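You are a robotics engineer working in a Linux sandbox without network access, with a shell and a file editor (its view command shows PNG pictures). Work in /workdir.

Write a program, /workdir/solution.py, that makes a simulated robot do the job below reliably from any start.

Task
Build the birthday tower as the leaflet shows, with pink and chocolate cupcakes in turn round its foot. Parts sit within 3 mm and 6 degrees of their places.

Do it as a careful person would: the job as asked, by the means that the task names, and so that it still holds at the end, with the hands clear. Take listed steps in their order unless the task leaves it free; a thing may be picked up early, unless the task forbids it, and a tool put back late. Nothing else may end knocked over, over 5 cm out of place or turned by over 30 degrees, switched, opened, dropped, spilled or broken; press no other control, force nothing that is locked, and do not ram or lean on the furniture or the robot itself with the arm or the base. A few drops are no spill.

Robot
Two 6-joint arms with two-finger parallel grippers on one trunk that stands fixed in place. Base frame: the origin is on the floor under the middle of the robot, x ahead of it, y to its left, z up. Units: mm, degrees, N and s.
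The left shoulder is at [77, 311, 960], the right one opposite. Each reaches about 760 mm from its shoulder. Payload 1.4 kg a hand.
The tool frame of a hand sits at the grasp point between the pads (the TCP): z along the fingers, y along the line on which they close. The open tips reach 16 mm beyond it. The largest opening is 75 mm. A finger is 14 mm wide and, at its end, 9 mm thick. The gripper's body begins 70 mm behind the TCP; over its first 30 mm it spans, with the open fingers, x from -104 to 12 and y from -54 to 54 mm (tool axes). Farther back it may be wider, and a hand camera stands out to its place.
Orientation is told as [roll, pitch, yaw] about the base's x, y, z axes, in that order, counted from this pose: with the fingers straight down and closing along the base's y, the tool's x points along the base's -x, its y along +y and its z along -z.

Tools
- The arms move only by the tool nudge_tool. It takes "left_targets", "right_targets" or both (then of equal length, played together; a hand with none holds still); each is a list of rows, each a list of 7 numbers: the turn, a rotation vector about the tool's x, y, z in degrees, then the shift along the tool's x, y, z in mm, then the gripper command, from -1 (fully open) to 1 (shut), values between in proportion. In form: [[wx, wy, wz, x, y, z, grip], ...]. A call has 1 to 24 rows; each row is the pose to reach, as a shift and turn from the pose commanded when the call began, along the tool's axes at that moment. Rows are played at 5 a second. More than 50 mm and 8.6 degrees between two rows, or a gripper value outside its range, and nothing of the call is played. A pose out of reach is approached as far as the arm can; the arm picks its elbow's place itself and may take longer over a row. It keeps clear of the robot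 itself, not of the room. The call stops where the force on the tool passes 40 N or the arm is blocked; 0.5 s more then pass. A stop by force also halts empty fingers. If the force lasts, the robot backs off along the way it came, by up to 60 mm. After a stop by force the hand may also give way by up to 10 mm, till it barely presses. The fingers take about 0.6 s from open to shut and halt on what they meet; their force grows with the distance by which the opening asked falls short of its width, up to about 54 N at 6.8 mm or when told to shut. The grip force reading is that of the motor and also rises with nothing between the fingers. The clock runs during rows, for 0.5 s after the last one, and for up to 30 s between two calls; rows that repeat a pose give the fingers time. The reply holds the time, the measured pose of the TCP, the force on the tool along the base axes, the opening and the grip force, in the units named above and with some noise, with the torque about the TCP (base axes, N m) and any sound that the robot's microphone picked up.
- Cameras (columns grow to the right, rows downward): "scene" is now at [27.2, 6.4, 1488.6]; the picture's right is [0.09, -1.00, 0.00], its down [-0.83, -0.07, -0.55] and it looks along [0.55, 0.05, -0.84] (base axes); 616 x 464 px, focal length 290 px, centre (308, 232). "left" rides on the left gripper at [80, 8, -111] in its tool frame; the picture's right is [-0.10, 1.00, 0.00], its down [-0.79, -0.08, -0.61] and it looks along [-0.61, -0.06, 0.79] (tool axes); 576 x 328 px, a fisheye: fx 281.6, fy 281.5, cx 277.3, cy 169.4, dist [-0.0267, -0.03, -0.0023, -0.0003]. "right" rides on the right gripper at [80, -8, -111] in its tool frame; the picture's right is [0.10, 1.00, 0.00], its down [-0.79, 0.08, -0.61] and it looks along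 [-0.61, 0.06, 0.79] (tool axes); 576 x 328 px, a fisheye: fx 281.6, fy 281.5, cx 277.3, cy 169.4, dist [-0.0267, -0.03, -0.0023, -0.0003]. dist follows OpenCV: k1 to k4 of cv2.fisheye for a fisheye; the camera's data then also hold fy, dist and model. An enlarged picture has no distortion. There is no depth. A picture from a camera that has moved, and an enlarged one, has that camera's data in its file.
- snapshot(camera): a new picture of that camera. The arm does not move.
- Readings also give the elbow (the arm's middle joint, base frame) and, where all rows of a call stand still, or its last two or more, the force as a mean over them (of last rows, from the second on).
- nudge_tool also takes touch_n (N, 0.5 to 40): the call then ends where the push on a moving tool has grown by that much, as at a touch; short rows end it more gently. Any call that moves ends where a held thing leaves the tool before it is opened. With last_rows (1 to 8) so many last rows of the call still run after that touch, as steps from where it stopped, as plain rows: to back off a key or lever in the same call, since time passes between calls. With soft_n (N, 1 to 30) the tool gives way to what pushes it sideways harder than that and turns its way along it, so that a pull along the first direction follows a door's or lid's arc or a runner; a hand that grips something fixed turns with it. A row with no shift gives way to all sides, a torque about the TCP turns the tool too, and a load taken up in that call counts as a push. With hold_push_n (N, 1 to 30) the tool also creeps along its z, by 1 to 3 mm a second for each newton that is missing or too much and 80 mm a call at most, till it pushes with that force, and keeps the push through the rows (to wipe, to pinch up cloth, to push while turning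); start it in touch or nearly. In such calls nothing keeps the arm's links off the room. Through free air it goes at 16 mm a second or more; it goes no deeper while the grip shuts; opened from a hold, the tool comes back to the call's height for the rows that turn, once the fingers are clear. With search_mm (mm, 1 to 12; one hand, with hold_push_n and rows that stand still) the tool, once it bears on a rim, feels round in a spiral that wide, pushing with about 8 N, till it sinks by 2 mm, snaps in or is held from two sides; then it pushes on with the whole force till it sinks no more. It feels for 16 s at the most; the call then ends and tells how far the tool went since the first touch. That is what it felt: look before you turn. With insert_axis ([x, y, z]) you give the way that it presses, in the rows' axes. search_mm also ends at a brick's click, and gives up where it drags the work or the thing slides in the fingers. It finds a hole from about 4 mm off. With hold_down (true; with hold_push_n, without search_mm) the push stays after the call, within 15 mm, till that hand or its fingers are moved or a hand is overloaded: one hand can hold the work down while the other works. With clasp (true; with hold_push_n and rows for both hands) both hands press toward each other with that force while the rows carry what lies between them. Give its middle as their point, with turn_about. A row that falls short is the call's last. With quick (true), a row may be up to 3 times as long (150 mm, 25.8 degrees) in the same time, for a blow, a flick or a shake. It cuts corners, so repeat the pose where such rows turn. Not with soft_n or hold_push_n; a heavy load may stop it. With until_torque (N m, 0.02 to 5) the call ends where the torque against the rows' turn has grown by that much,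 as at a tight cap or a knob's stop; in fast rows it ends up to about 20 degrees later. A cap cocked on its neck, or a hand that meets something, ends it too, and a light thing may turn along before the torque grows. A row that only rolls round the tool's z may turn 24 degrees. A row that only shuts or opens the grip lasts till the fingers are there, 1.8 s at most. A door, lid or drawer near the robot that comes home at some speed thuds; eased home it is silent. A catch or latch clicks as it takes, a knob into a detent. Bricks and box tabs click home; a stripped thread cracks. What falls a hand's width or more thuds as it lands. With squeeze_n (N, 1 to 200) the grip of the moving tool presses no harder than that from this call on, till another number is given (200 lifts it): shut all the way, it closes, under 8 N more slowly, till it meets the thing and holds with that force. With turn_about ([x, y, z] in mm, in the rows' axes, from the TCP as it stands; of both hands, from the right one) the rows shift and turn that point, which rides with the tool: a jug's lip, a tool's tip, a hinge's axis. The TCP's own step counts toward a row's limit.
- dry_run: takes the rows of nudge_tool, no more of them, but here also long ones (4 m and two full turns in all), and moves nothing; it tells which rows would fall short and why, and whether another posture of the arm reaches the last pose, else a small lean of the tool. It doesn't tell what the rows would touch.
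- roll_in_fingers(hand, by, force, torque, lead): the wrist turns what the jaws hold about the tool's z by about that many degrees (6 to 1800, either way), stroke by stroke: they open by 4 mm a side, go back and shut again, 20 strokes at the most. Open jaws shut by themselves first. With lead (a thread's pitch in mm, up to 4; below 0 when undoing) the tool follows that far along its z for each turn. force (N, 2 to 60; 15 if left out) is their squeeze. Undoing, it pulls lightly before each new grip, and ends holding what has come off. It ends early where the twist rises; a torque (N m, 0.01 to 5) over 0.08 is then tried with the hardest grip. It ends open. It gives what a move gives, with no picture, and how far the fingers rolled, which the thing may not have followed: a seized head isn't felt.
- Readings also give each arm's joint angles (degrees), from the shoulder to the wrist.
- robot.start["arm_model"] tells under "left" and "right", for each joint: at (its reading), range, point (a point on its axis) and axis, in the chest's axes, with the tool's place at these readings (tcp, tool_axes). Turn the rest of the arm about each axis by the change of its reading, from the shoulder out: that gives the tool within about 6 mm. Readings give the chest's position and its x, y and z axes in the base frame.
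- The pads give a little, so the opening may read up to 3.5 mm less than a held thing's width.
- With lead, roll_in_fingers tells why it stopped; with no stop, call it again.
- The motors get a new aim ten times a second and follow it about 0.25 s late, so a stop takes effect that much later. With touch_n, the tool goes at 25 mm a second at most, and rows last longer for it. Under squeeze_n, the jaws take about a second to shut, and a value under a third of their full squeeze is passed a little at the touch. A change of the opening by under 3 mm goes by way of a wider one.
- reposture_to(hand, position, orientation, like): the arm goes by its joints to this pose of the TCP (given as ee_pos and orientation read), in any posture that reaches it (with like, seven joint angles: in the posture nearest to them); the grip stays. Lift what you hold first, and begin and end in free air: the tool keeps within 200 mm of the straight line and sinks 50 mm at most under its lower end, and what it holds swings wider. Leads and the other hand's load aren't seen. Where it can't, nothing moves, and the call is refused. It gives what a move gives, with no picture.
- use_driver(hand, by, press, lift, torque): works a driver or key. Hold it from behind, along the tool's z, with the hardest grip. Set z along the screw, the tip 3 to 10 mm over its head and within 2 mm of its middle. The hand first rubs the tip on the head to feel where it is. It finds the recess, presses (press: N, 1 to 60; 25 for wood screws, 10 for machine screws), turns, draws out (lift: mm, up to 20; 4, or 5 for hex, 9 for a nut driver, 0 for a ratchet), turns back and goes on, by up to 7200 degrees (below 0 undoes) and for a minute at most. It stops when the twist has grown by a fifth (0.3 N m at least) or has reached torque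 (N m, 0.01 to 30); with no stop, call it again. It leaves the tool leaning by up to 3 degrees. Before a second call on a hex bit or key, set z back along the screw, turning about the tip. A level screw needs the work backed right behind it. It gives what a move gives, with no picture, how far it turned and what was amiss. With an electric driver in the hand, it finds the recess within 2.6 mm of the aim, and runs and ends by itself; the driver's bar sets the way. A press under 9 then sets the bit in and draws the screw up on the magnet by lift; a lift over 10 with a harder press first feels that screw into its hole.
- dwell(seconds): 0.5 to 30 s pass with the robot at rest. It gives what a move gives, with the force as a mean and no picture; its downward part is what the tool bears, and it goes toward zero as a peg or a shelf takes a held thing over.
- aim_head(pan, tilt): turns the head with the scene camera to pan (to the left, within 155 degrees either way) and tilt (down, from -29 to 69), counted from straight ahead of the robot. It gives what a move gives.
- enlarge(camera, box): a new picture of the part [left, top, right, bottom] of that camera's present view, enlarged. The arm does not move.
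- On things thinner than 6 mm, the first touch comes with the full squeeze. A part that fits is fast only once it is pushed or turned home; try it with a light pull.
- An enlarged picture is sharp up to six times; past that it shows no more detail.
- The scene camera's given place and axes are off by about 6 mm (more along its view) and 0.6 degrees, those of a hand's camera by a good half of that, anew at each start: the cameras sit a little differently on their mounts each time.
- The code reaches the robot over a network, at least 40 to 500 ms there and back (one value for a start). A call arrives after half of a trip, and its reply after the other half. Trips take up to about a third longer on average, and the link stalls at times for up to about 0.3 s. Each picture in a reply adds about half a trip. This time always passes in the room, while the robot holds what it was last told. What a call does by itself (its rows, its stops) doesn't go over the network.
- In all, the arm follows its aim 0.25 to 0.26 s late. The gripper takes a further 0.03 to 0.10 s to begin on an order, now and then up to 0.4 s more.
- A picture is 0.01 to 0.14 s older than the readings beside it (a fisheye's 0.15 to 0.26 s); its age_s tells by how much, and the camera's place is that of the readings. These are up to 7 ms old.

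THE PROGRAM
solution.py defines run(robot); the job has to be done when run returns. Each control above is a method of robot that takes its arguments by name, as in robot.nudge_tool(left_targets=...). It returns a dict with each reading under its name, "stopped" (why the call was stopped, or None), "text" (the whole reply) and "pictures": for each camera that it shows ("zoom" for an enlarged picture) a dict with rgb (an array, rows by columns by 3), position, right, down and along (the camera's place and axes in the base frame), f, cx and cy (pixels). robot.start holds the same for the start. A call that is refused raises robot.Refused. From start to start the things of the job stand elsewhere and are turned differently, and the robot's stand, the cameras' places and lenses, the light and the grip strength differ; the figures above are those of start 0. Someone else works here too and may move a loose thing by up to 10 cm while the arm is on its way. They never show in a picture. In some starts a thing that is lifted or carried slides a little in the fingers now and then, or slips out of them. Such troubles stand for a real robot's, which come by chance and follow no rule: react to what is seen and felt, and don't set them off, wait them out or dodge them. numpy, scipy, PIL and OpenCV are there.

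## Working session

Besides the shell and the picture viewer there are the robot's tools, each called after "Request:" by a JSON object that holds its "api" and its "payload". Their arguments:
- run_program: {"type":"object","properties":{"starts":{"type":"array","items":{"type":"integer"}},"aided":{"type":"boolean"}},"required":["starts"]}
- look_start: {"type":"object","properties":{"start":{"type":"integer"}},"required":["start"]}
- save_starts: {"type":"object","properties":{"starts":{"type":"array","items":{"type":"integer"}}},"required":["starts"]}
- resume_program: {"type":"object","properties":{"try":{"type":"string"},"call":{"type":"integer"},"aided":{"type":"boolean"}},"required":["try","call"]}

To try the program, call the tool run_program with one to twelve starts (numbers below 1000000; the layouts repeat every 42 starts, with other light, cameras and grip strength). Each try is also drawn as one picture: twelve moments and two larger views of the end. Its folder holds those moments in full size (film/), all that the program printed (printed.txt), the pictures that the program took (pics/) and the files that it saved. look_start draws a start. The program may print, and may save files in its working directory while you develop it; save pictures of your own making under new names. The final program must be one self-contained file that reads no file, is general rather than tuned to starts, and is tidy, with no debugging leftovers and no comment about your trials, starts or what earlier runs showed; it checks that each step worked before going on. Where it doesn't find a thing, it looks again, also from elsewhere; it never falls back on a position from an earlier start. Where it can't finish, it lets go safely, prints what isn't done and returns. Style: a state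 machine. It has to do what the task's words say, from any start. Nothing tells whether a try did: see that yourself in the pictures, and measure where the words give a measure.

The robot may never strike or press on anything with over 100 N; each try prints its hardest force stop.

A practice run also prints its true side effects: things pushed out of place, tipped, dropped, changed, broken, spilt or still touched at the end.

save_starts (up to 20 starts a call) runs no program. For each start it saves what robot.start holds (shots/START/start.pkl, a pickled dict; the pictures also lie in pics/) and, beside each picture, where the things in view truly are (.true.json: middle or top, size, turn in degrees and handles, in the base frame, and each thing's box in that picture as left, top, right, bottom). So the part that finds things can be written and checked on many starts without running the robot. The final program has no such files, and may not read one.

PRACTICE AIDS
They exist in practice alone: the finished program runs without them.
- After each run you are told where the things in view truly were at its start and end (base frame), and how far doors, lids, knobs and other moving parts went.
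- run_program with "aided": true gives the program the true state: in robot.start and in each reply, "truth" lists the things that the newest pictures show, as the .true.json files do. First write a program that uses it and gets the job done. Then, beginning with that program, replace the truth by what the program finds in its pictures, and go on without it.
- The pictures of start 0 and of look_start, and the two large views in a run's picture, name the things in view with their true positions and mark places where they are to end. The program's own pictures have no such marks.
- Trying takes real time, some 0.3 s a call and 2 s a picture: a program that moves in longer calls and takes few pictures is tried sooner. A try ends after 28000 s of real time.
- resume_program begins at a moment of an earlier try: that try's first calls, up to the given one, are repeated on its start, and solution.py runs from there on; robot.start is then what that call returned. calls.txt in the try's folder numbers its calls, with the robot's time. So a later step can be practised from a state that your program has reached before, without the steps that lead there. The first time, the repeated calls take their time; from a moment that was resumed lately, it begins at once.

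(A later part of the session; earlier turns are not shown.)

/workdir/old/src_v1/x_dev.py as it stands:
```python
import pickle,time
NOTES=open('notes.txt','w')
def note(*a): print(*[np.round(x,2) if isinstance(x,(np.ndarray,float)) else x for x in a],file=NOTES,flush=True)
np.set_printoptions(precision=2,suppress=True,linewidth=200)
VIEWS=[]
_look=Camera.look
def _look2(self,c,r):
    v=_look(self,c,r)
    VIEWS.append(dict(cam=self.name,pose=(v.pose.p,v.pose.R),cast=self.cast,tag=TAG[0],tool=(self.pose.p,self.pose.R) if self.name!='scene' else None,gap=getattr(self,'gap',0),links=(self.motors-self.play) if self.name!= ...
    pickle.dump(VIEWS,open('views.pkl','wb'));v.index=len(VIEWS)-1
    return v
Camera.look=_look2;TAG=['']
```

Request:
{"api": "run_program", "payload": {"starts": [13,17,2,9,18,19,42,45,46,48]}}

```text
start 13: the program ran to its end; ended at 871 s after 478 calls; force stops 0; side effects: none; picture: runs/043_start13/film.png
truly, at the start (base frame, mm): blue tower stand middle [452.0, -115.0, 759.0], turned -95.0 degrees; pink cupcake middle [367.0, 233.0, 769.0], turned 0.0 degrees; chocolate cupcake middle [366.0, 155.0, 769.0], turned 47.0 degrees; pink cupcake middle [442.0, 155.0, 769.0], turned 94.0 degrees; chocolate cupcake middle [443.0, 233.0, 769.0], turned 141.0 degrees; pink cupcake middle [519.0, 233.0, 769.0], turned -172.0 degrees; chocolate cupcake middle [518.0, 155.0, 769.0], turned -125.0 degrees; pink cupcake middle [595.0, 259.0, 769.0], turned -42.0 degrees; chocolate cupcake middle [594.0, 154.0, 769.0], turned -31.0 degrees; gold pillar middle [387.0, -294.0, 809.0], turned -93.0 degrees; striped candle middle [337.0, -292.0, 786.0], turned -93.0 degrees; gold pillar middle [385.0, -342.0, 809.0],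 turned -93.0 degrees; striped candle middle [335.0, -340.0, 786.0], turned -93.0 degrees; gold pillar middle [382.0, -390.0, 809.0], turned -93.0 degrees; striped candle middle [332.0, -387.0, 786.0], turned -93.0 degrees; gold pillar middle [380.0, -438.0, 809.0], turned -93.0 degrees
truly, at the end (base frame, mm): blue tower stand middle [436.0, -65.0, 759.0], turned -49.0 degrees; pink cupcake middle [362.0, -128.0, 787.0], turned -2.0 degrees; chocolate cupcake middle [533.0, -73.0, 787.0], turned -114.0 degrees; pink cupcake middle [371.0, 10.0, 787.0], turned 127.0 degrees; chocolate cupcake middle [427.0, -163.0, 787.0], turned -120.0 degrees; pink cupcake middle [500.0, -140.0, 787.0], turned -17.0 degrees; chocolate cupcake middle [338.0, -56.0, 787.0], turned -115.0 degrees; pink cupcake middle [511.0, -2.0, 787.0], turned 122.0 degrees; chocolate cupcake middle [442.0, 35.0, 787.0], turned -112.0 degrees; gold pillar middle [440.0, -19.0, 809.0], turned 54.0 degrees; striped candle middle [409.0, -63.0, 948.0], turned -64.0 degrees; gold pillar middle [481.0, -68.0, 809.0], turned 43.0 degrees; striped candle middle [465.0, -67.0, 948.0], turned -48.0 degrees; gold pillar middle [391.0, -61.0, 809.0], turned 47.0 degrees; striped candle middle [438.0, -37.0, 948.0], turned -31.0 degrees; gold pillar middle [433.0, -110.0, 809.0], turned 9.0 degrees
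The tower is built.

start 17: the program ran to its end; ended at 900 s after 511 calls; force stops 0; side effects: none; picture: runs/043_start17/film.png
truly, at the start (base frame, mm): blue tower stand middle [540.0, -2.0, 759.0], turned -92.0 degrees; pink cupcake middle [415.0, 317.0, 769.0], turned 82.0 degrees; chocolate cupcake middle [427.0, 222.0, 769.0], turned -116.0 degrees; pink cupcake middle [511.0, 245.0, 769.0], turned 92.0 degrees; chocolate cupcake middle [517.0, 344.0, 769.0], turned -153.0 degrees; pink cupcake middle [590.0, 320.0, 769.0], turned -174.0 degrees; chocolate cupcake middle [587.0, 242.0, 769.0], turned -127.0 degrees; pink cupcake middle [665.0, 318.0, 769.0], turned -80.0 degrees; chocolate cupcake middle [663.0, 240.0, 769.0], turned -33.0 degrees; gold pillar middle [431.0, -223.0, 809.0], turned -93.0 degrees; striped candle middle [381.0, -220.0, 786.0], turned -93.0 degrees; gold pillar middle [428.0, -270.0, 809.0], turned -93.0 degrees; striped candle middle [378.0, -268.0, 786.0], turned -93.0 degrees; gold pillar middle [426.0, -318.0, 809.0], turned -93.0 degrees; striped candle middle [376.0, -316.0, 786.0], turned -93.0 degrees; gold pillar middle [424.0, -366.0, 809.0], turned -93.0 degrees
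truly, at the end (base frame, mm): blue tower stand middle [466.0, -24.0, 759.0], turned 47.0 degrees; chocolate cupcake middle [464.0, 74.0, 787.0], turned 169.0 degrees; pink cupcake middle [398.0, -96.0, 787.0], turned -153.0 degrees; chocolate cupcake middle [564.0, -22.0, 787.0], turned 24.0 degrees; pink cupcake middle [534.0, 46.0, 787.0], turned 68.0 degrees; chocolate cupcake middle [468.0, -123.0, 787.0], turned -42.0 degrees; pink cupcake middle [396.0, 43.0, 787.0], turned 170.0 degrees; chocolate cupcake middle [368.0, -27.0, 787.0], turned -34.0 degrees; gold pillar middle [511.0, -23.0, 809.0], turned 57.0 degrees; striped candle middle [439.0, -25.0, 948.0], turned -79.0 degrees; gold pillar middle [467.0, -69.0, 809.0], turned 27.0 degrees; striped candle middle [468.0, -52.0, 948.0], turned -73.0 degrees; gold pillar middle [464.0, 22.0, 809.0], turned 19.0 degrees; striped candle middle [466.0, 5.0, 948.0], turned -55.0 degrees; gold pillar middle [421.0, -25.0, 809.0], turned 32.0 degrees; striped candle middle [495.0, -23.0, 948.0], turned -46.0 degrees
The tower is built.

start 2: the program ran to its end; ended at 850 s after 498 calls; force stops 0; side effects: none; picture: runs/043_start2/film.png
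truly, at the start (base frame, mm): blue tower stand middle [477.0, 53.0, 759.0], turned -81.0 degrees; pink cupcake middle [386.0, 426.0, 769.0], turned -89.0 degrees; chocolate cupcake middle [359.0, 305.0, 769.0], turned -14.0 degrees; pink cupcake middle [453.0, 322.0, 769.0], turned 91.0 degrees; chocolate cupcake middle [457.0, 400.0, 769.0], turned 138.0 degrees; pink cupcake middle [532.0, 397.0, 769.0], turned -175.0 degrees; chocolate cupcake middle [526.0, 294.0, 769.0], turned -136.0 degrees; pink cupcake middle [608.0, 393.0, 769.0], turned -81.0 degrees; chocolate cupcake middle [605.0, 315.0, 769.0], turned -34.0 degrees; gold pillar middle [404.0, -154.0, 809.0], turned -85.0 degrees; striped candle middle [354.0, -158.0, 786.0], turned -85.0 degrees; gold pillar middle [408.0, -202.0, 809.0], turned -85.0 degrees; striped candle middle [358.0, -206.0, 786.0], turned -85.0 degrees; gold pillar middle [412.0, -250.0, 809.0], turned -85.0 degrees; striped candle middle [362.0, -254.0, 786.0], turned -85.0 degrees; gold pillar middle [416.0, -298.0, 809.0], turned -85.0 degrees
truly, at the end (base frame, mm): blue tower stand middle [451.0, 40.0, 759.0], turned -140.0 degrees; pink cupcake middle [527.0, 105.0, 787.0], turned 174.0 degrees; chocolate cupcake middle [444.0, -59.0, 787.0], turned 68.0 degrees; pink cupcake middle [388.0, 116.0, 787.0], turned -24.0 degrees; chocolate cupcake middle [550.0, 33.0, 787.0], turned -62.0 degrees; pink cupcake middle [516.0, -35.0, 787.0], turned -65.0 degrees; chocolate cupcake middle [459.0, 140.0, 787.0], turned 126.0 degrees; pink cupcake middle [377.0, -25.0, 787.0], turned 7.0 degrees; chocolate cupcake middle [353.0, 50.0, 787.0], turned -35.0 degrees; gold pillar middle [407.0, 44.0, 809.0], turned -137.0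 degrees; striped candle middle [481.0, 39.0, 948.0], turned -70.0 degrees; gold pillar middle [456.0, 86.0, 809.0], turned -165.0 degrees; striped candle middle [455.0, 69.0, 948.0], turned -60.0 degrees; gold pillar middle [448.0, -5.0, 809.0], turned 180.0 degrees; striped candle middle [424.0, 43.0, 948.0], turned -50.0 degrees; gold pillar middle [497.0, 37.0, 809.0], turned -165.0 degrees
The tower is built.

start 9: the program ran to its end; ended at 712 s after 365 calls; force stops 2, the hardest at 40 N; side effects: tw tray is still touched; tw cupcake6 is still touched; picture: runs/043_start9/film.png
truly, at the start (base frame, mm): blue tower stand middle [563.0, -50.0, 759.0], turned 8.0 degrees; pink cupcake middle [455.0, 315.0, 769.0], turned 79.0 degrees; chocolate cupcake middle [450.0, 226.0, 769.0], turned -31.0 degrees; pink cupcake middle [537.0, 208.0, 769.0], turned 86.0 degrees; chocolate cupcake middle [543.0, 305.0, 769.0], turned 78.0 degrees; pink cupcake middle [623.0, 298.0, 769.0], turned 82.0 degrees; chocolate cupcake middle [612.0, 198.0, 769.0], turned -133.0 degrees; pink cupcake middle [699.0, 264.0, 769.0], turned -86.0 degrees; chocolate cupcake middle [688.0, 187.0, 769.0], turned -39.0 degrees; gold pillar middle [499.0, -249.0, 809.0], turned -78.0 degrees; striped candle middle [450.0, -260.0, 786.0], turned -78.0 degrees; gold pillar middle [509.0, -296.0, 809.0], turned -78.0 degrees; striped candle middle [460.0, -307.0, 786.0], turned -78.0 degrees; gold pillar middle [519.0, -343.0, 809.0], turned -78.0 degrees; striped candle middle [470.0, -354.0, 786.0], turned -78.0 degrees; gold pillar middle [529.0, -390.0, 809.0], turned -78.0 degrees
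truly, at the end (base frame, mm): blue tower stand middle [550.0, 11.0, 759.0], turned -162.0 degrees; pink cupcake middle [642.0, 40.0, 787.0], turned -96.0 degrees; chocolate cupcake middle [603.0, 217.0, 769.0], turned -47.0 degrees; pink cupcake middle [582.0, -82.0, 787.0], turned -100.0 degrees; chocolate cupcake middle [691.0, 294.0, 769.0], turned 65.0 degrees; pink cupcake middle [519.0, 105.0, 787.0], turned 57.0 degrees; chocolate cupcake middle [734.0, 182.0, 769.0], turned -134.0 degrees; pink cupcake middle [706.0, 265.0, 882.0], turned -86.0 degrees; chocolate cupcake middle [807.0, 170.0, 769.0], turned -41.0 degrees; gold pillar middle [529.0, -30.0, 809.0], turned 150.0 degrees; striped candle middle [449.0, -260.0, 786.0], turned -78.0 degrees; gold pillar middle [509.0, 31.0, 809.0], turned 168.0 degrees; striped candle middle [460.0, -307.0, 786.0], turned -78.0 degrees; gold pillar middle [590.0, -10.0, 809.0], turned -166.0 degrees; striped candle middle [470.0, -354.0, 786.0], turned -78.0 degrees; gold pillar middle [570.0, 50.0, 809.0], turned 154.0 degrees
ool passed its limit at 40 N (the readings are from after the stop); the commanded pose is now the measured one.
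Setback: the left arm was held up: out of reach.
Setback: the left arm was held up: out of reach.
Setback: the left arm was held up: out of reach.
Setback: the stand is not where it was.
Setback: the left arm was held up: out of reach.
Setback: held like this, the pink cupcake has no room at its seat.
Setback: the left arm was held up: stopped in row 22 (left hand): the force on the tool passed its limit at 40 N (the readings are from after the stop); the commanded pose is now the measured one.
Setback: held like this, the pink cupcake has no room at its seat.
Setback: the left arm was held up: out of reach.
Setback: the left arm cannot reach there.
Setback: the left arm cannot reach there.
Setback: the left arm cannot reach there.
Setback: the left arm cannot reach there.
Setback: the left arm cannot reach there.
Setback: the left arm cannot reach there.
Setback: the left arm cannot reach there.
Setback: the left arm cannot reach there.
Setback: the left arm cannot reach there.
Setback: the left arm cannot reach there.
Setback: the left arm cannot reach there.
Setback: the left arm cannot reach there.
Setback: the left arm cannot reach there.
Setback: the left arm cannot reach there.
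Setback: the left arm cannot reach there.
Setback: the left arm cannot reach there.
Setback: the left arm cannot reach there.
Setback: the left arm cannot reach there.
Setback: the left arm cannot reach there.
Setback: the left arm cannot reach there.
Setback: the left arm cannot reach there.
Setback: the left arm cannot reach there.
Setback: the left arm cannot reach there.
Setback: the left arm cannot reach there.
Setback: the left arm cannot reach there.
Setback: the left arm cannot reach there.
Setback: the left arm cannot reach there.
Setback: the left arm cannot reach there.
Setback: the left arm cannot reach there.
Setback: the left arm cannot reach there.
Setback: the left arm cannot reach there.
Setback: the left arm cannot reach there.
Setback: the left arm cannot reach there.
Setback: the left arm cannot reach there.
Setback: the left arm cannot reach there.
Setback: the left arm cannot reach there.
Setback: the left arm cannot reach there.
Setback: the left arm cannot reach there.
Not done: 1 of 4 (pink cupcake) not in place.
Not done: 4 of 4 (chocolate cupcake) not in place.
Not done: 1 of 1 (cake) not in place.
Not done: 4 of 4 (candle) not in place.

start 18: the program ran to its end; ended at 874 s after 500 calls; force stops 0; side effects: none; picture: runs/043_start18/film.png
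truly, at the start (base frame, mm): blue tower stand middle [527.0, -52.0, 759.0], turned -8.0 degrees; pink cupcake middle [389.0, 281.0, 769.0], turned -4.0 degrees; chocolate cupcake middle [383.0, 203.0, 769.0], turned 43.0 degrees; pink cupcake middle [459.0, 197.0, 769.0], turned 90.0 degrees; chocolate cupcake middle [465.0, 275.0, 769.0], turned 137.0 degrees; pink cupcake middle [541.0, 269.0, 769.0], turned -176.0 degrees; chocolate cupcake middle [524.0, 189.0, 769.0], turned 68.0 degrees; pink cupcake middle [616.0, 264.0, 769.0], turned -82.0 degrees; chocolate cupcake middle [610.0, 186.0, 769.0], turned -35.0 degrees; gold pillar middle [419.0, -260.0, 809.0], turned -99.0 degrees; striped candle middle [369.0, -252.0, 786.0], turned -99.0 degrees; gold pillar middle [411.0, -307.0, 809.0], turned -99.0 degrees; striped candle middle [362.0, -299.0, 786.0], turned -99.0 degrees; gold pillar middle [404.0, -355.0, 809.0], turned -99.0 degrees; striped candle middle [354.0, -347.0, 786.0], turned -99.0 degrees; gold pillar middle [396.0, -402.0, 809.0], turned -99.0 degrees
truly, at the end (base frame, mm): blue tower stand middle [443.0, -18.0, 759.0], turned 61.0 degrees; pink cupcake middle [397.0, -103.0, 787.0], turned -53.0 degrees; chocolate cupcake middle [538.0, 8.0, 787.0], turned -102.0 degrees; pink cupcake middle [357.0, 29.0, 787.0], turned -171.0 degrees; chocolate cupcake middle [471.0, -111.0, 787.0], turned -110.0 degrees; chocolate cupcake middle [350.0, -46.0, 787.0], turned 95.0 degrees; pink cupcake middle [492.0, 68.0, 787.0], turned 89.0 degrees; chocolate cupcake middle [416.0, 77.0, 787.0], turned -90.0 degrees; gold pillar middle [456.0, -61.0, 809.0], turned -9.0 degrees; striped candle middle [417.0, -25.0, 948.0], turned -69.0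 degrees; gold pillar middle [400.0, -31.0, 809.0], turned -35.0 degrees; striped candle middle [452.0, -45.0, 948.0], turned -71.0 degrees; gold pillar middle [487.0, -5.0, 809.0], turned -45.0 degrees; striped candle middle [435.0, 9.0, 948.0], turned -50.0 degrees; striped candle middle [471.0, -9.0, 948.0], turned -43.0 degrees; birthday cake middle [443.0, -18.0, 885.0], turned -28.0 degrees
The tower is built.

start 19: the program ran to its end; ended at 830 s after 484 calls; force stops 0; side effects: none; picture: runs/043_start19/film.png
truly, at the start (base frame, mm): blue tower stand middle [410.0, -48.0, 759.0], turned -15.0 degrees; pink cupcake middle [388.0, 278.0, 769.0], turned 31.0 degrees; chocolate cupcake middle [410.0, 196.0, 769.0], turned 48.0 degrees; pink cupcake middle [486.0, 198.0, 769.0], turned 95.0 degrees; chocolate cupcake middle [481.0, 302.0, 769.0], turned -162.0 degrees; pink cupcake middle [560.0, 277.0, 769.0], turned -171.0 degrees; chocolate cupcake middle [562.0, 199.0, 769.0], turned -124.0 degrees; pink cupcake middle [636.0, 278.0, 769.0], turned -77.0 degrees; chocolate cupcake middle [638.0, 200.0, 769.0], turned -30.0 degrees; gold pillar middle [426.0, -259.0, 809.0], turned -102.0 degrees; striped candle middle [378.0, -249.0, 786.0], turned -102.0 degrees; gold pillar middle [417.0, -306.0, 809.0], turned -102.0 degrees; striped candle middle [368.0, -296.0, 786.0], turned -102.0 degrees; gold pillar middle [407.0, -353.0, 809.0], turned -102.0 degrees; striped candle middle [358.0, -343.0, 786.0], turned -102.0 degrees; gold pillar middle [397.0, -400.0, 809.0], turned -102.0 degrees
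truly, at the end (base frame, mm): blue tower stand middle [436.0, 1.0, 759.0], turned -44.0 degrees; pink cupcake middle [366.0, 68.0, 787.0], turned -26.0 degrees; chocolate cupcake middle [440.0, -97.0, 787.0], turned 152.0 degrees; pink cupcake middle [502.0, 72.0, 787.0], turned -88.0 degrees; chocolate cupcake middle [433.0, 101.0, 787.0], turned 160.0 degrees; pink cupcake middle [369.0, -71.0, 787.0], turned 20.0 degrees; chocolate cupcake middle [339.0, 1.0, 787.0], turned -17.0 degrees; gold pillar middle [391.0, 1.0, 809.0], turned -97.0 degrees; striped candle middle [409.0, 1.0, 948.0], turned -79.0 degrees; gold pillar middle [437.0, -43.0, 809.0], turned -143.0 degrees; striped candle middle [438.0, -27.0, 948.0], turned -68.0 degrees; gold pillar middle [435.0, 47.0, 809.0], turned -127.0 degrees; striped candle middle [437.0, 30.0, 948.0], turned -52.0 degrees; gold pillar middle [482.0, 2.0, 809.0], turned -131.0 degrees; striped candle middle [465.0, 3.0, 948.0], turned -47.0 degrees; birthday cake middle [436.0, 1.0, 885.0], turned -44.0 degrees
The tower is built.

start 42: the program ran to its end; ended at 450 s after 204 calls; force stops 0; side effects: none; picture: runs/043_start42/film.png
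truly, at the start (base frame, mm): blue tower stand middle [583.0, 4.0, 759.0], turned -78.0 degrees; pink cupcake middle [454.0, 364.0, 769.0], turned 49.0 degrees; chocolate cupcake middle [457.0, 266.0, 769.0], turned 42.0 degrees; pink cupcake middle [533.0, 259.0, 769.0], turned 89.0 degrees; chocolate cupcake middle [540.0, 337.0, 769.0], turned 136.0 degrees; pink cupcake middle [616.0, 330.0, 769.0], turned -177.0 degrees; chocolate cupcake middle [609.0, 252.0, 769.0], turned -130.0 degrees; pink cupcake middle [691.0, 323.0, 769.0], turned -83.0 degrees; chocolate cupcake middle [684.0, 245.0, 769.0], turned -36.0 degrees; gold pillar middle [435.0, -209.0, 809.0], turned -75.0 degrees; striped candle middle [386.0, -222.0, 786.0], turned -75.0 degrees; gold pillar middle [447.0, -256.0, 809.0], turned -75.0 degrees; striped candle middle [399.0, -269.0, 786.0], turned -75.0 degrees; gold pillar middle [459.0, -302.0, 809.0], turned -75.0 degrees; striped candle middle [411.0, -315.0, 786.0], turned -75.0 degrees; gold pillar middle [472.0, -349.0, 809.0], turned -75.0 degrees
truly, at the end (base frame, mm): blue tower stand middle [502.0, 3.0, 759.0], turned -75.0 degrees; pink cupcake middle [454.0, 364.0, 769.0], turned 49.0 degrees; chocolate cupcake middle [457.0, 266.0, 769.0], turned 42.0 degrees; pink cupcake middle [533.0, 259.0, 769.0], turned 89.0 degrees; chocolate cupcake middle [540.0, 337.0, 769.0], turned 136.0 degrees; pink cupcake middle [616.0, 330.0, 769.0], turned -177.0 degrees; chocolate cupcake middle [609.0, 252.0, 769.0], turned -130.0 degrees; pink cupcake middle [691.0, 323.0, 769.0], turned -83.0 degrees; chocolate cupcake middle [684.0, 245.0, 769.0], turned -36.0 degrees; gold pillar middle [459.0, -222.0, 771.0], turned 128.0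 degrees; striped candle middle [386.0, -222.0, 786.0], turned -75.0 degrees; gold pillar middle [447.0, -256.0, 809.0], turned -80.0 degrees; striped candle middle [399.0, -269.0, 786.0], turned -75.0 degrees; gold pillar middle [459.0, -302.0, 809.0], turned -75.0 degrees; striped candle middle [411.0, -315.0, 786.0], turned -75.0 degrees; gold pillar middle [472.0, -349.0, 809.0], turned -75.0 degrees
Setback: emulated slip.
Setback: the right arm cannot reach there.
Setback: the right arm finds no clear way.
Setback: the right arm finds no clear way.
Setback: the right arm finds no clear way.
Setback: the right arm finds no clear way.
Setback: the right arm finds no clear way.
Setback: the right arm finds no clear way.
Setback: the right arm finds no clear way.
Setback: the right arm finds no clear way.
Setback: the right arm finds no clear way.
Setback: the right arm finds no clear way.
Setback: the right arm finds no clear way.
Setback: the right arm finds no clear way.
Not done: 4 of 4 (pillar) not in place.
Not done: 4 of 4 (pink cupcake) not in place.
Not done: 4 of 4 (chocolate cupcake) not in place.
Not done: 1 of 1 (cake) not in place.
Not done: 4 of 4 (candle) not in place.

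start 45: the program ran to its end; ended at 1165 s after 598 calls; force stops 3, the hardest at 43 N; side effects: none; picture: runs/043_start45/film.png
truly, at the start (base frame, mm): blue tower stand middle [496.0, -82.0, 759.0], turned 86.0 degrees; pink cupcake middle [378.0, 236.0, 769.0], turned 150.0 degrees; chocolate cupcake middle [410.0, 138.0, 769.0], turned 52.0 degrees; pink cupcake middle [486.0, 144.0, 769.0], turned 99.0 degrees; chocolate cupcake middle [480.0, 222.0, 769.0], turned 146.0 degrees; pink cupcake middle [555.0, 228.0, 769.0], turned -167.0 degrees; chocolate cupcake middle [563.0, 125.0, 769.0], turned -156.0 degrees; pink cupcake middle [639.0, 247.0, 769.0], turned -56.0 degrees; chocolate cupcake middle [641.0, 132.0, 769.0], turned -178.0 degrees; gold pillar middle [406.0, -294.0, 809.0], turned -94.0 degrees; striped candle middle [356.0, -291.0, 786.0], turned -94.0 degrees; gold pillar middle [403.0, -342.0, 809.0], turned -94.0 degrees; striped candle middle [353.0, -338.0, 786.0], turned -94.0 degrees; gold pillar middle [399.0, -390.0, 809.0], turned -94.0 degrees; striped candle middle [349.0, -386.0, 786.0], turned -94.0 degrees; gold pillar middle [396.0, -438.0, 809.0], turned -94.0 degrees
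truly, at the end (base frame, mm): blue tower stand middle [452.0, -52.0, 759.0], turned -83.0 degrees; pink cupcake middle [294.0, 108.0, 762.0], turned 84.0 degrees; chocolate cupcake middle [410.0, 138.0, 769.0], turned 52.0 degrees; pink cupcake middle [549.0, -39.0, 787.0], turned -168.0 degrees; chocolate cupcake middle [480.0, 222.0, 769.0], turned 146.0 degrees; pink cupcake middle [466.0, -150.0, 787.0], turned 71.0 degrees; chocolate cupcake middle [563.0, 125.0, 769.0], turned -156.0 degrees; pink cupcake middle [439.0, 46.0, 787.0], turned -171.0 degrees; chocolate cupcake middle [641.0, 132.0, 769.0], turned -178.0 degrees; gold pillar middle [425.0, -89.0, 809.0], turned -176.0 degrees; striped candle middle [357.0, -290.0, 786.0], turned -94.0 degrees; gold pillar middle [416.0, -24.0, 809.0], turned 149.0 degrees; striped candle middle [354.0, -338.0, 786.0], turned -94.0 degrees; gold pillar middle [488.0, -80.0, 809.0], turned -174.0 degrees; striped candle middle [350.0, -385.0, 786.0], turned -94.0 degrees; gold pillar middle [480.0, -17.0, 809.0], turned 146.0 degrees
Setback: emulated slip.
Setback: emulated slip.
Setback: emulated slip.
Setback: no grip on a pink cupcake has room.
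Setback: the left arm was held up: stopped in row 22 (left hand): the force on the tool passed its limit at 40 N (the readings are from after the stop); the commanded pose is now the measured one.
Setback: no grip on a pink cupcake has room.
Setback: the left arm was held up: out of reach.
Setback: the left arm was held up: out of reach.
Setback: the left arm was held up: out of reach.
Setback: the left arm was held up: stopped in row 21 (left hand): the force on the tool passed its limit at 40 N (the readings are from after the stop); the commanded pose is now the measured one.
Setback: no grip on a pink cupcake has room.
Setback: the pink cupcake is not where it was.
Setback: no grip on a pink cupcake has room.
Setback: no grip on a pink cupcake has room.
Setback: no grip on a pink cupcake has room.
Setback: no grip on a pink cupcake has room.
Setback: no grip on a pink cupcake has room.
Setback: no grip on a pink cupcake has room.
Not done: 1 of 4 (pink cupcake) not in place.
Not done: 4 of 4 (chocolate cupcake) not in place.
Not done: 1 of 1 (cake) not in place.
Not done: 4 of 4 (candle) not in place.

start 46: the program ran to its end; ended at 1382 s after 615 calls; force stops 0; side effects: tw cupcake1 on the floor; picture: runs/043_start46/film.png
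truly, at the start (base frame, mm): blue tower stand middle [528.0, 56.0, 759.0], turned 8.0 degrees; pink cupcake middle [419.0, 403.0, 769.0], turned -7.0 degrees; chocolate cupcake middle [409.0, 326.0, 769.0], turned 40.0 degrees; pink cupcake middle [484.0, 316.0, 769.0], turned 87.0 degrees; chocolate cupcake middle [495.0, 393.0, 769.0], turned 134.0 degrees; pink cupcake middle [570.0, 384.0, 769.0], turned -179.0 degrees; chocolate cupcake middle [560.0, 306.0, 769.0], turned -132.0 degrees; pink cupcake middle [663.0, 394.0, 769.0], turned 40.0 degrees; chocolate cupcake middle [635.0, 296.0, 769.0], turned -38.0 degrees; gold pillar middle [458.0, -170.0, 809.0], turned -94.0 degrees; striped candle middle [409.0, -167.0, 786.0], turned -94.0 degrees; gold pillar middle [455.0, -218.0, 809.0], turned -94.0 degrees; striped candle middle [406.0, -215.0, 786.0], turned -94.0 degrees; gold pillar middle [452.0, -266.0, 809.0], turned -94.0 degrees; striped candle middle [403.0, -263.0, 786.0], turned -94.0 degrees; gold pillar middle [449.0, -314.0, 809.0], turned -94.0 degrees
truly, at the end (base frame, mm): blue tower stand middle [484.0, 5.0, 759.0], turned 50.0 degrees; pink cupcake middle [547.0, 79.0, 787.0], turned 60.0 degrees; chocolate cupcake middle [341.0, 85.0, 22.0], turned -21.0 degrees; pink cupcake middle [559.0, -58.0, 787.0], turned -132.0 degrees; chocolate cupcake middle [582.0, 13.0, 787.0], turned -56.0 degrees; pink cupcake middle [420.0, -69.0, 787.0], turned 162.0 degrees; chocolate cupcake middle [491.0, -91.0, 787.0], turned 22.0 degrees; pink cupcake middle [408.0, 67.0, 787.0], turned 104.0 degrees; chocolate cupcake middle [386.0, -2.0, 787.0], turned -39.0 degrees; gold pillar middle [488.0, -39.0, 809.0], turned -42.0 degrees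; striped candle middle [408.0, -167.0, 786.0], turned -94.0 degrees; gold pillar middle [438.0, 1.0, 809.0], turned -59.0 degrees; striped candle middle [405.0, -215.0, 786.0], turned -94.0 degrees; gold pillar middle [529.0, 10.0, 809.0], turned -75.0 degrees; striped candle middle [402.0, -263.0, 786.0], turned -94.0 degrees; gold pillar middle [480.0, 51.0, 809.0], turned -56.0 degrees
Setback: emulated slip.
Setback: emulated slip.
Setback: emulated slip.
Setback: no grip on a chocolate cupcake has room.
Setback: no grip on a chocolate cupcake has room.
Setback: emulated slip.
Setback: no grip on a chocolate cupcake has room.
Setback: no grip on a chocolate cupcake has room.
Setback: no grip on a chocolate cupcake has room.
Setback: no grip on a chocolate cupcake has room.
Setback: no grip on a chocolate cupcake has room.
Setback: no grip on a chocolate cupcake has room.
Setback: no grip on a chocolate cupcake has room.
Setback: no grip on a chocolate cupcake has room.
Setback: no grip on a chocolate cupcake has room.
Setback: no grip on a chocolate cupcake has room.
Setback: no grip on a chocolate cupcake has room.
Setback: no grip on a chocolate cupcake has room.
Setback: no grip on a chocolate cupcake has room.
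Setback: no grip on a chocolate cupcake has room.
Setback: no grip on a chocolate cupcake has room.
Setback: no grip on a chocolate cupcake has room.
Setback: no grip on a chocolate cupcake has room.
Setback: no grip on a chocolate cupcake has room.
Setback: no grip on a chocolate cupcake has room.
Setback: no grip on a chocolate cupcake has room.
Setback: no grip on a chocolate cupcake has room.
Setback: no grip on a chocolate cupcake has room.
Setback: no grip on a chocolate cupcake has room.
Setback: no grip on a chocolate cupcake has room.
Setback: no grip on a chocolate cupcake has room.
Setback: no grip on a chocolate cupcake has room.
Not done: 1 of 4 (chocolate cupcake) not in place.
Not done: 1 of 1 (cake) not in place.
Not done: 4 of 4 (candle) not in place.

start 48: the program ran to its end; ended at 996 s after 448 calls; force stops 0; side effects: tw cupcake3 on the floor; picture: runs/043_start48/film.png
truly, at the start (base frame, mm): blue tower stand middle [531.0, 29.0, 759.0], turned 91.0 degrees; pink cupcake middle [380.0, 338.0, 769.0], turned 1.0 degrees; chocolate cupcake middle [382.0, 260.0, 769.0], turned 48.0 degrees; pink cupcake middle [458.0, 261.0, 769.0], turned 95.0 degrees; chocolate cupcake middle [456.0, 339.0, 769.0], turned 142.0 degrees; pink cupcake middle [532.0, 341.0, 769.0], turned -171.0 degrees; chocolate cupcake middle [534.0, 263.0, 769.0], turned -124.0 degrees; pink cupcake middle [608.0, 343.0, 769.0], turned -77.0 degrees; chocolate cupcake middle [629.0, 265.0, 769.0], turned -124.0 degrees; gold pillar middle [407.0, -229.0, 809.0], turned -96.0 degrees; striped candle middle [358.0, -224.0, 786.0], turned -96.0 degrees; gold pillar middle [403.0, -276.0, 809.0], turned -96.0 degrees; striped candle middle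 [353.0, -271.0, 786.0], turned -96.0 degrees; gold pillar middle [398.0, -324.0, 809.0], turned -96.0 degrees; striped candle middle [348.0, -319.0, 786.0], turned -96.0 degrees; gold pillar middle [393.0, -372.0, 809.0], turned -96.0 degrees
truly, at the end (base frame, mm): blue tower stand middle [426.0, -12.0, 759.0], turned 46.0 degrees; pink cupcake middle [355.0, 58.0, 787.0], turned -107.0 degrees; chocolate cupcake middle [427.0, -110.0, 787.0], turned 142.0 degrees; pink cupcake middle [494.0, 59.0, 787.0], turned 29.0 degrees; chocolate cupcake middle [463.0, 45.0, 22.0], turned -46.0 degrees; pink cupcake middle [356.0, -83.0, 787.0], turned -104.0 degrees; chocolate cupcake middle [534.0, 263.0, 769.0], turned -124.0 degrees; pink cupcake middle [495.0, -81.0, 787.0], turned -17.0 degrees; chocolate cupcake middle [629.0, 265.0, 769.0], turned -124.0 degrees; gold pillar middle [381.0, -13.0, 809.0], turned -124.0 degrees; striped candle middle [358.0, -224.0, 786.0], turned -96.0 degrees; gold pillar middle [426.0, 34.0, 809.0], turned -149.0 degrees; striped candle middle [353.0, -271.0, 786.0], turned -96.0 degrees; gold pillar middle [427.0, -57.0, 809.0], turned -160.0 degrees; striped candle middle [348.0, -319.0, 786.0], turned -96.0 degrees; gold pillar middle [472.0, -11.0, 809.0], turned -151.0 degrees
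Setback: emulated slip.
Setback: no grip on a chocolate cupcake has room.
Setback: no grip on a chocolate cupcake has room.
Setback: no grip on a chocolate cupcake has room.
Setback: no grip on a chocolate cupcake has room.
Setback: no grip on a chocolate cupcake has room.
Setback: no grip on a chocolate cupcake has room.
Setback: no grip on a chocolate cupcake has room.
Setback: no grip on a chocolate cupcake has room.
Setback: no grip on a chocolate cupcake has room.
Setback: no grip on a chocolate cupcake has room.
Setback: no grip on a chocolate cupcake has room.
Setback: no grip on a chocolate cupcake has room.
Setback: no grip on a chocolate cupcake has room.
Setback: no grip on a chocolate cupcake has room.
Setback: no grip on a chocolate cupcake has room.
Setback: no grip on a chocolate cupcake has room.
Setback: no grip on a chocolate cupcake has room.
Setback: no grip on a chocolate cupcake has room.
Setback: no grip on a chocolate cupcake has room.
Setback: no grip on a chocolate cupcake has room.
Setback: no grip on a chocolate cupcake has room.
Not done: 3 of 4 (chocolate cupcake) not in place.
Not done: 1 of 1 (cake) not in place.
Not done: 4 of 4 (candle) not in place.
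```

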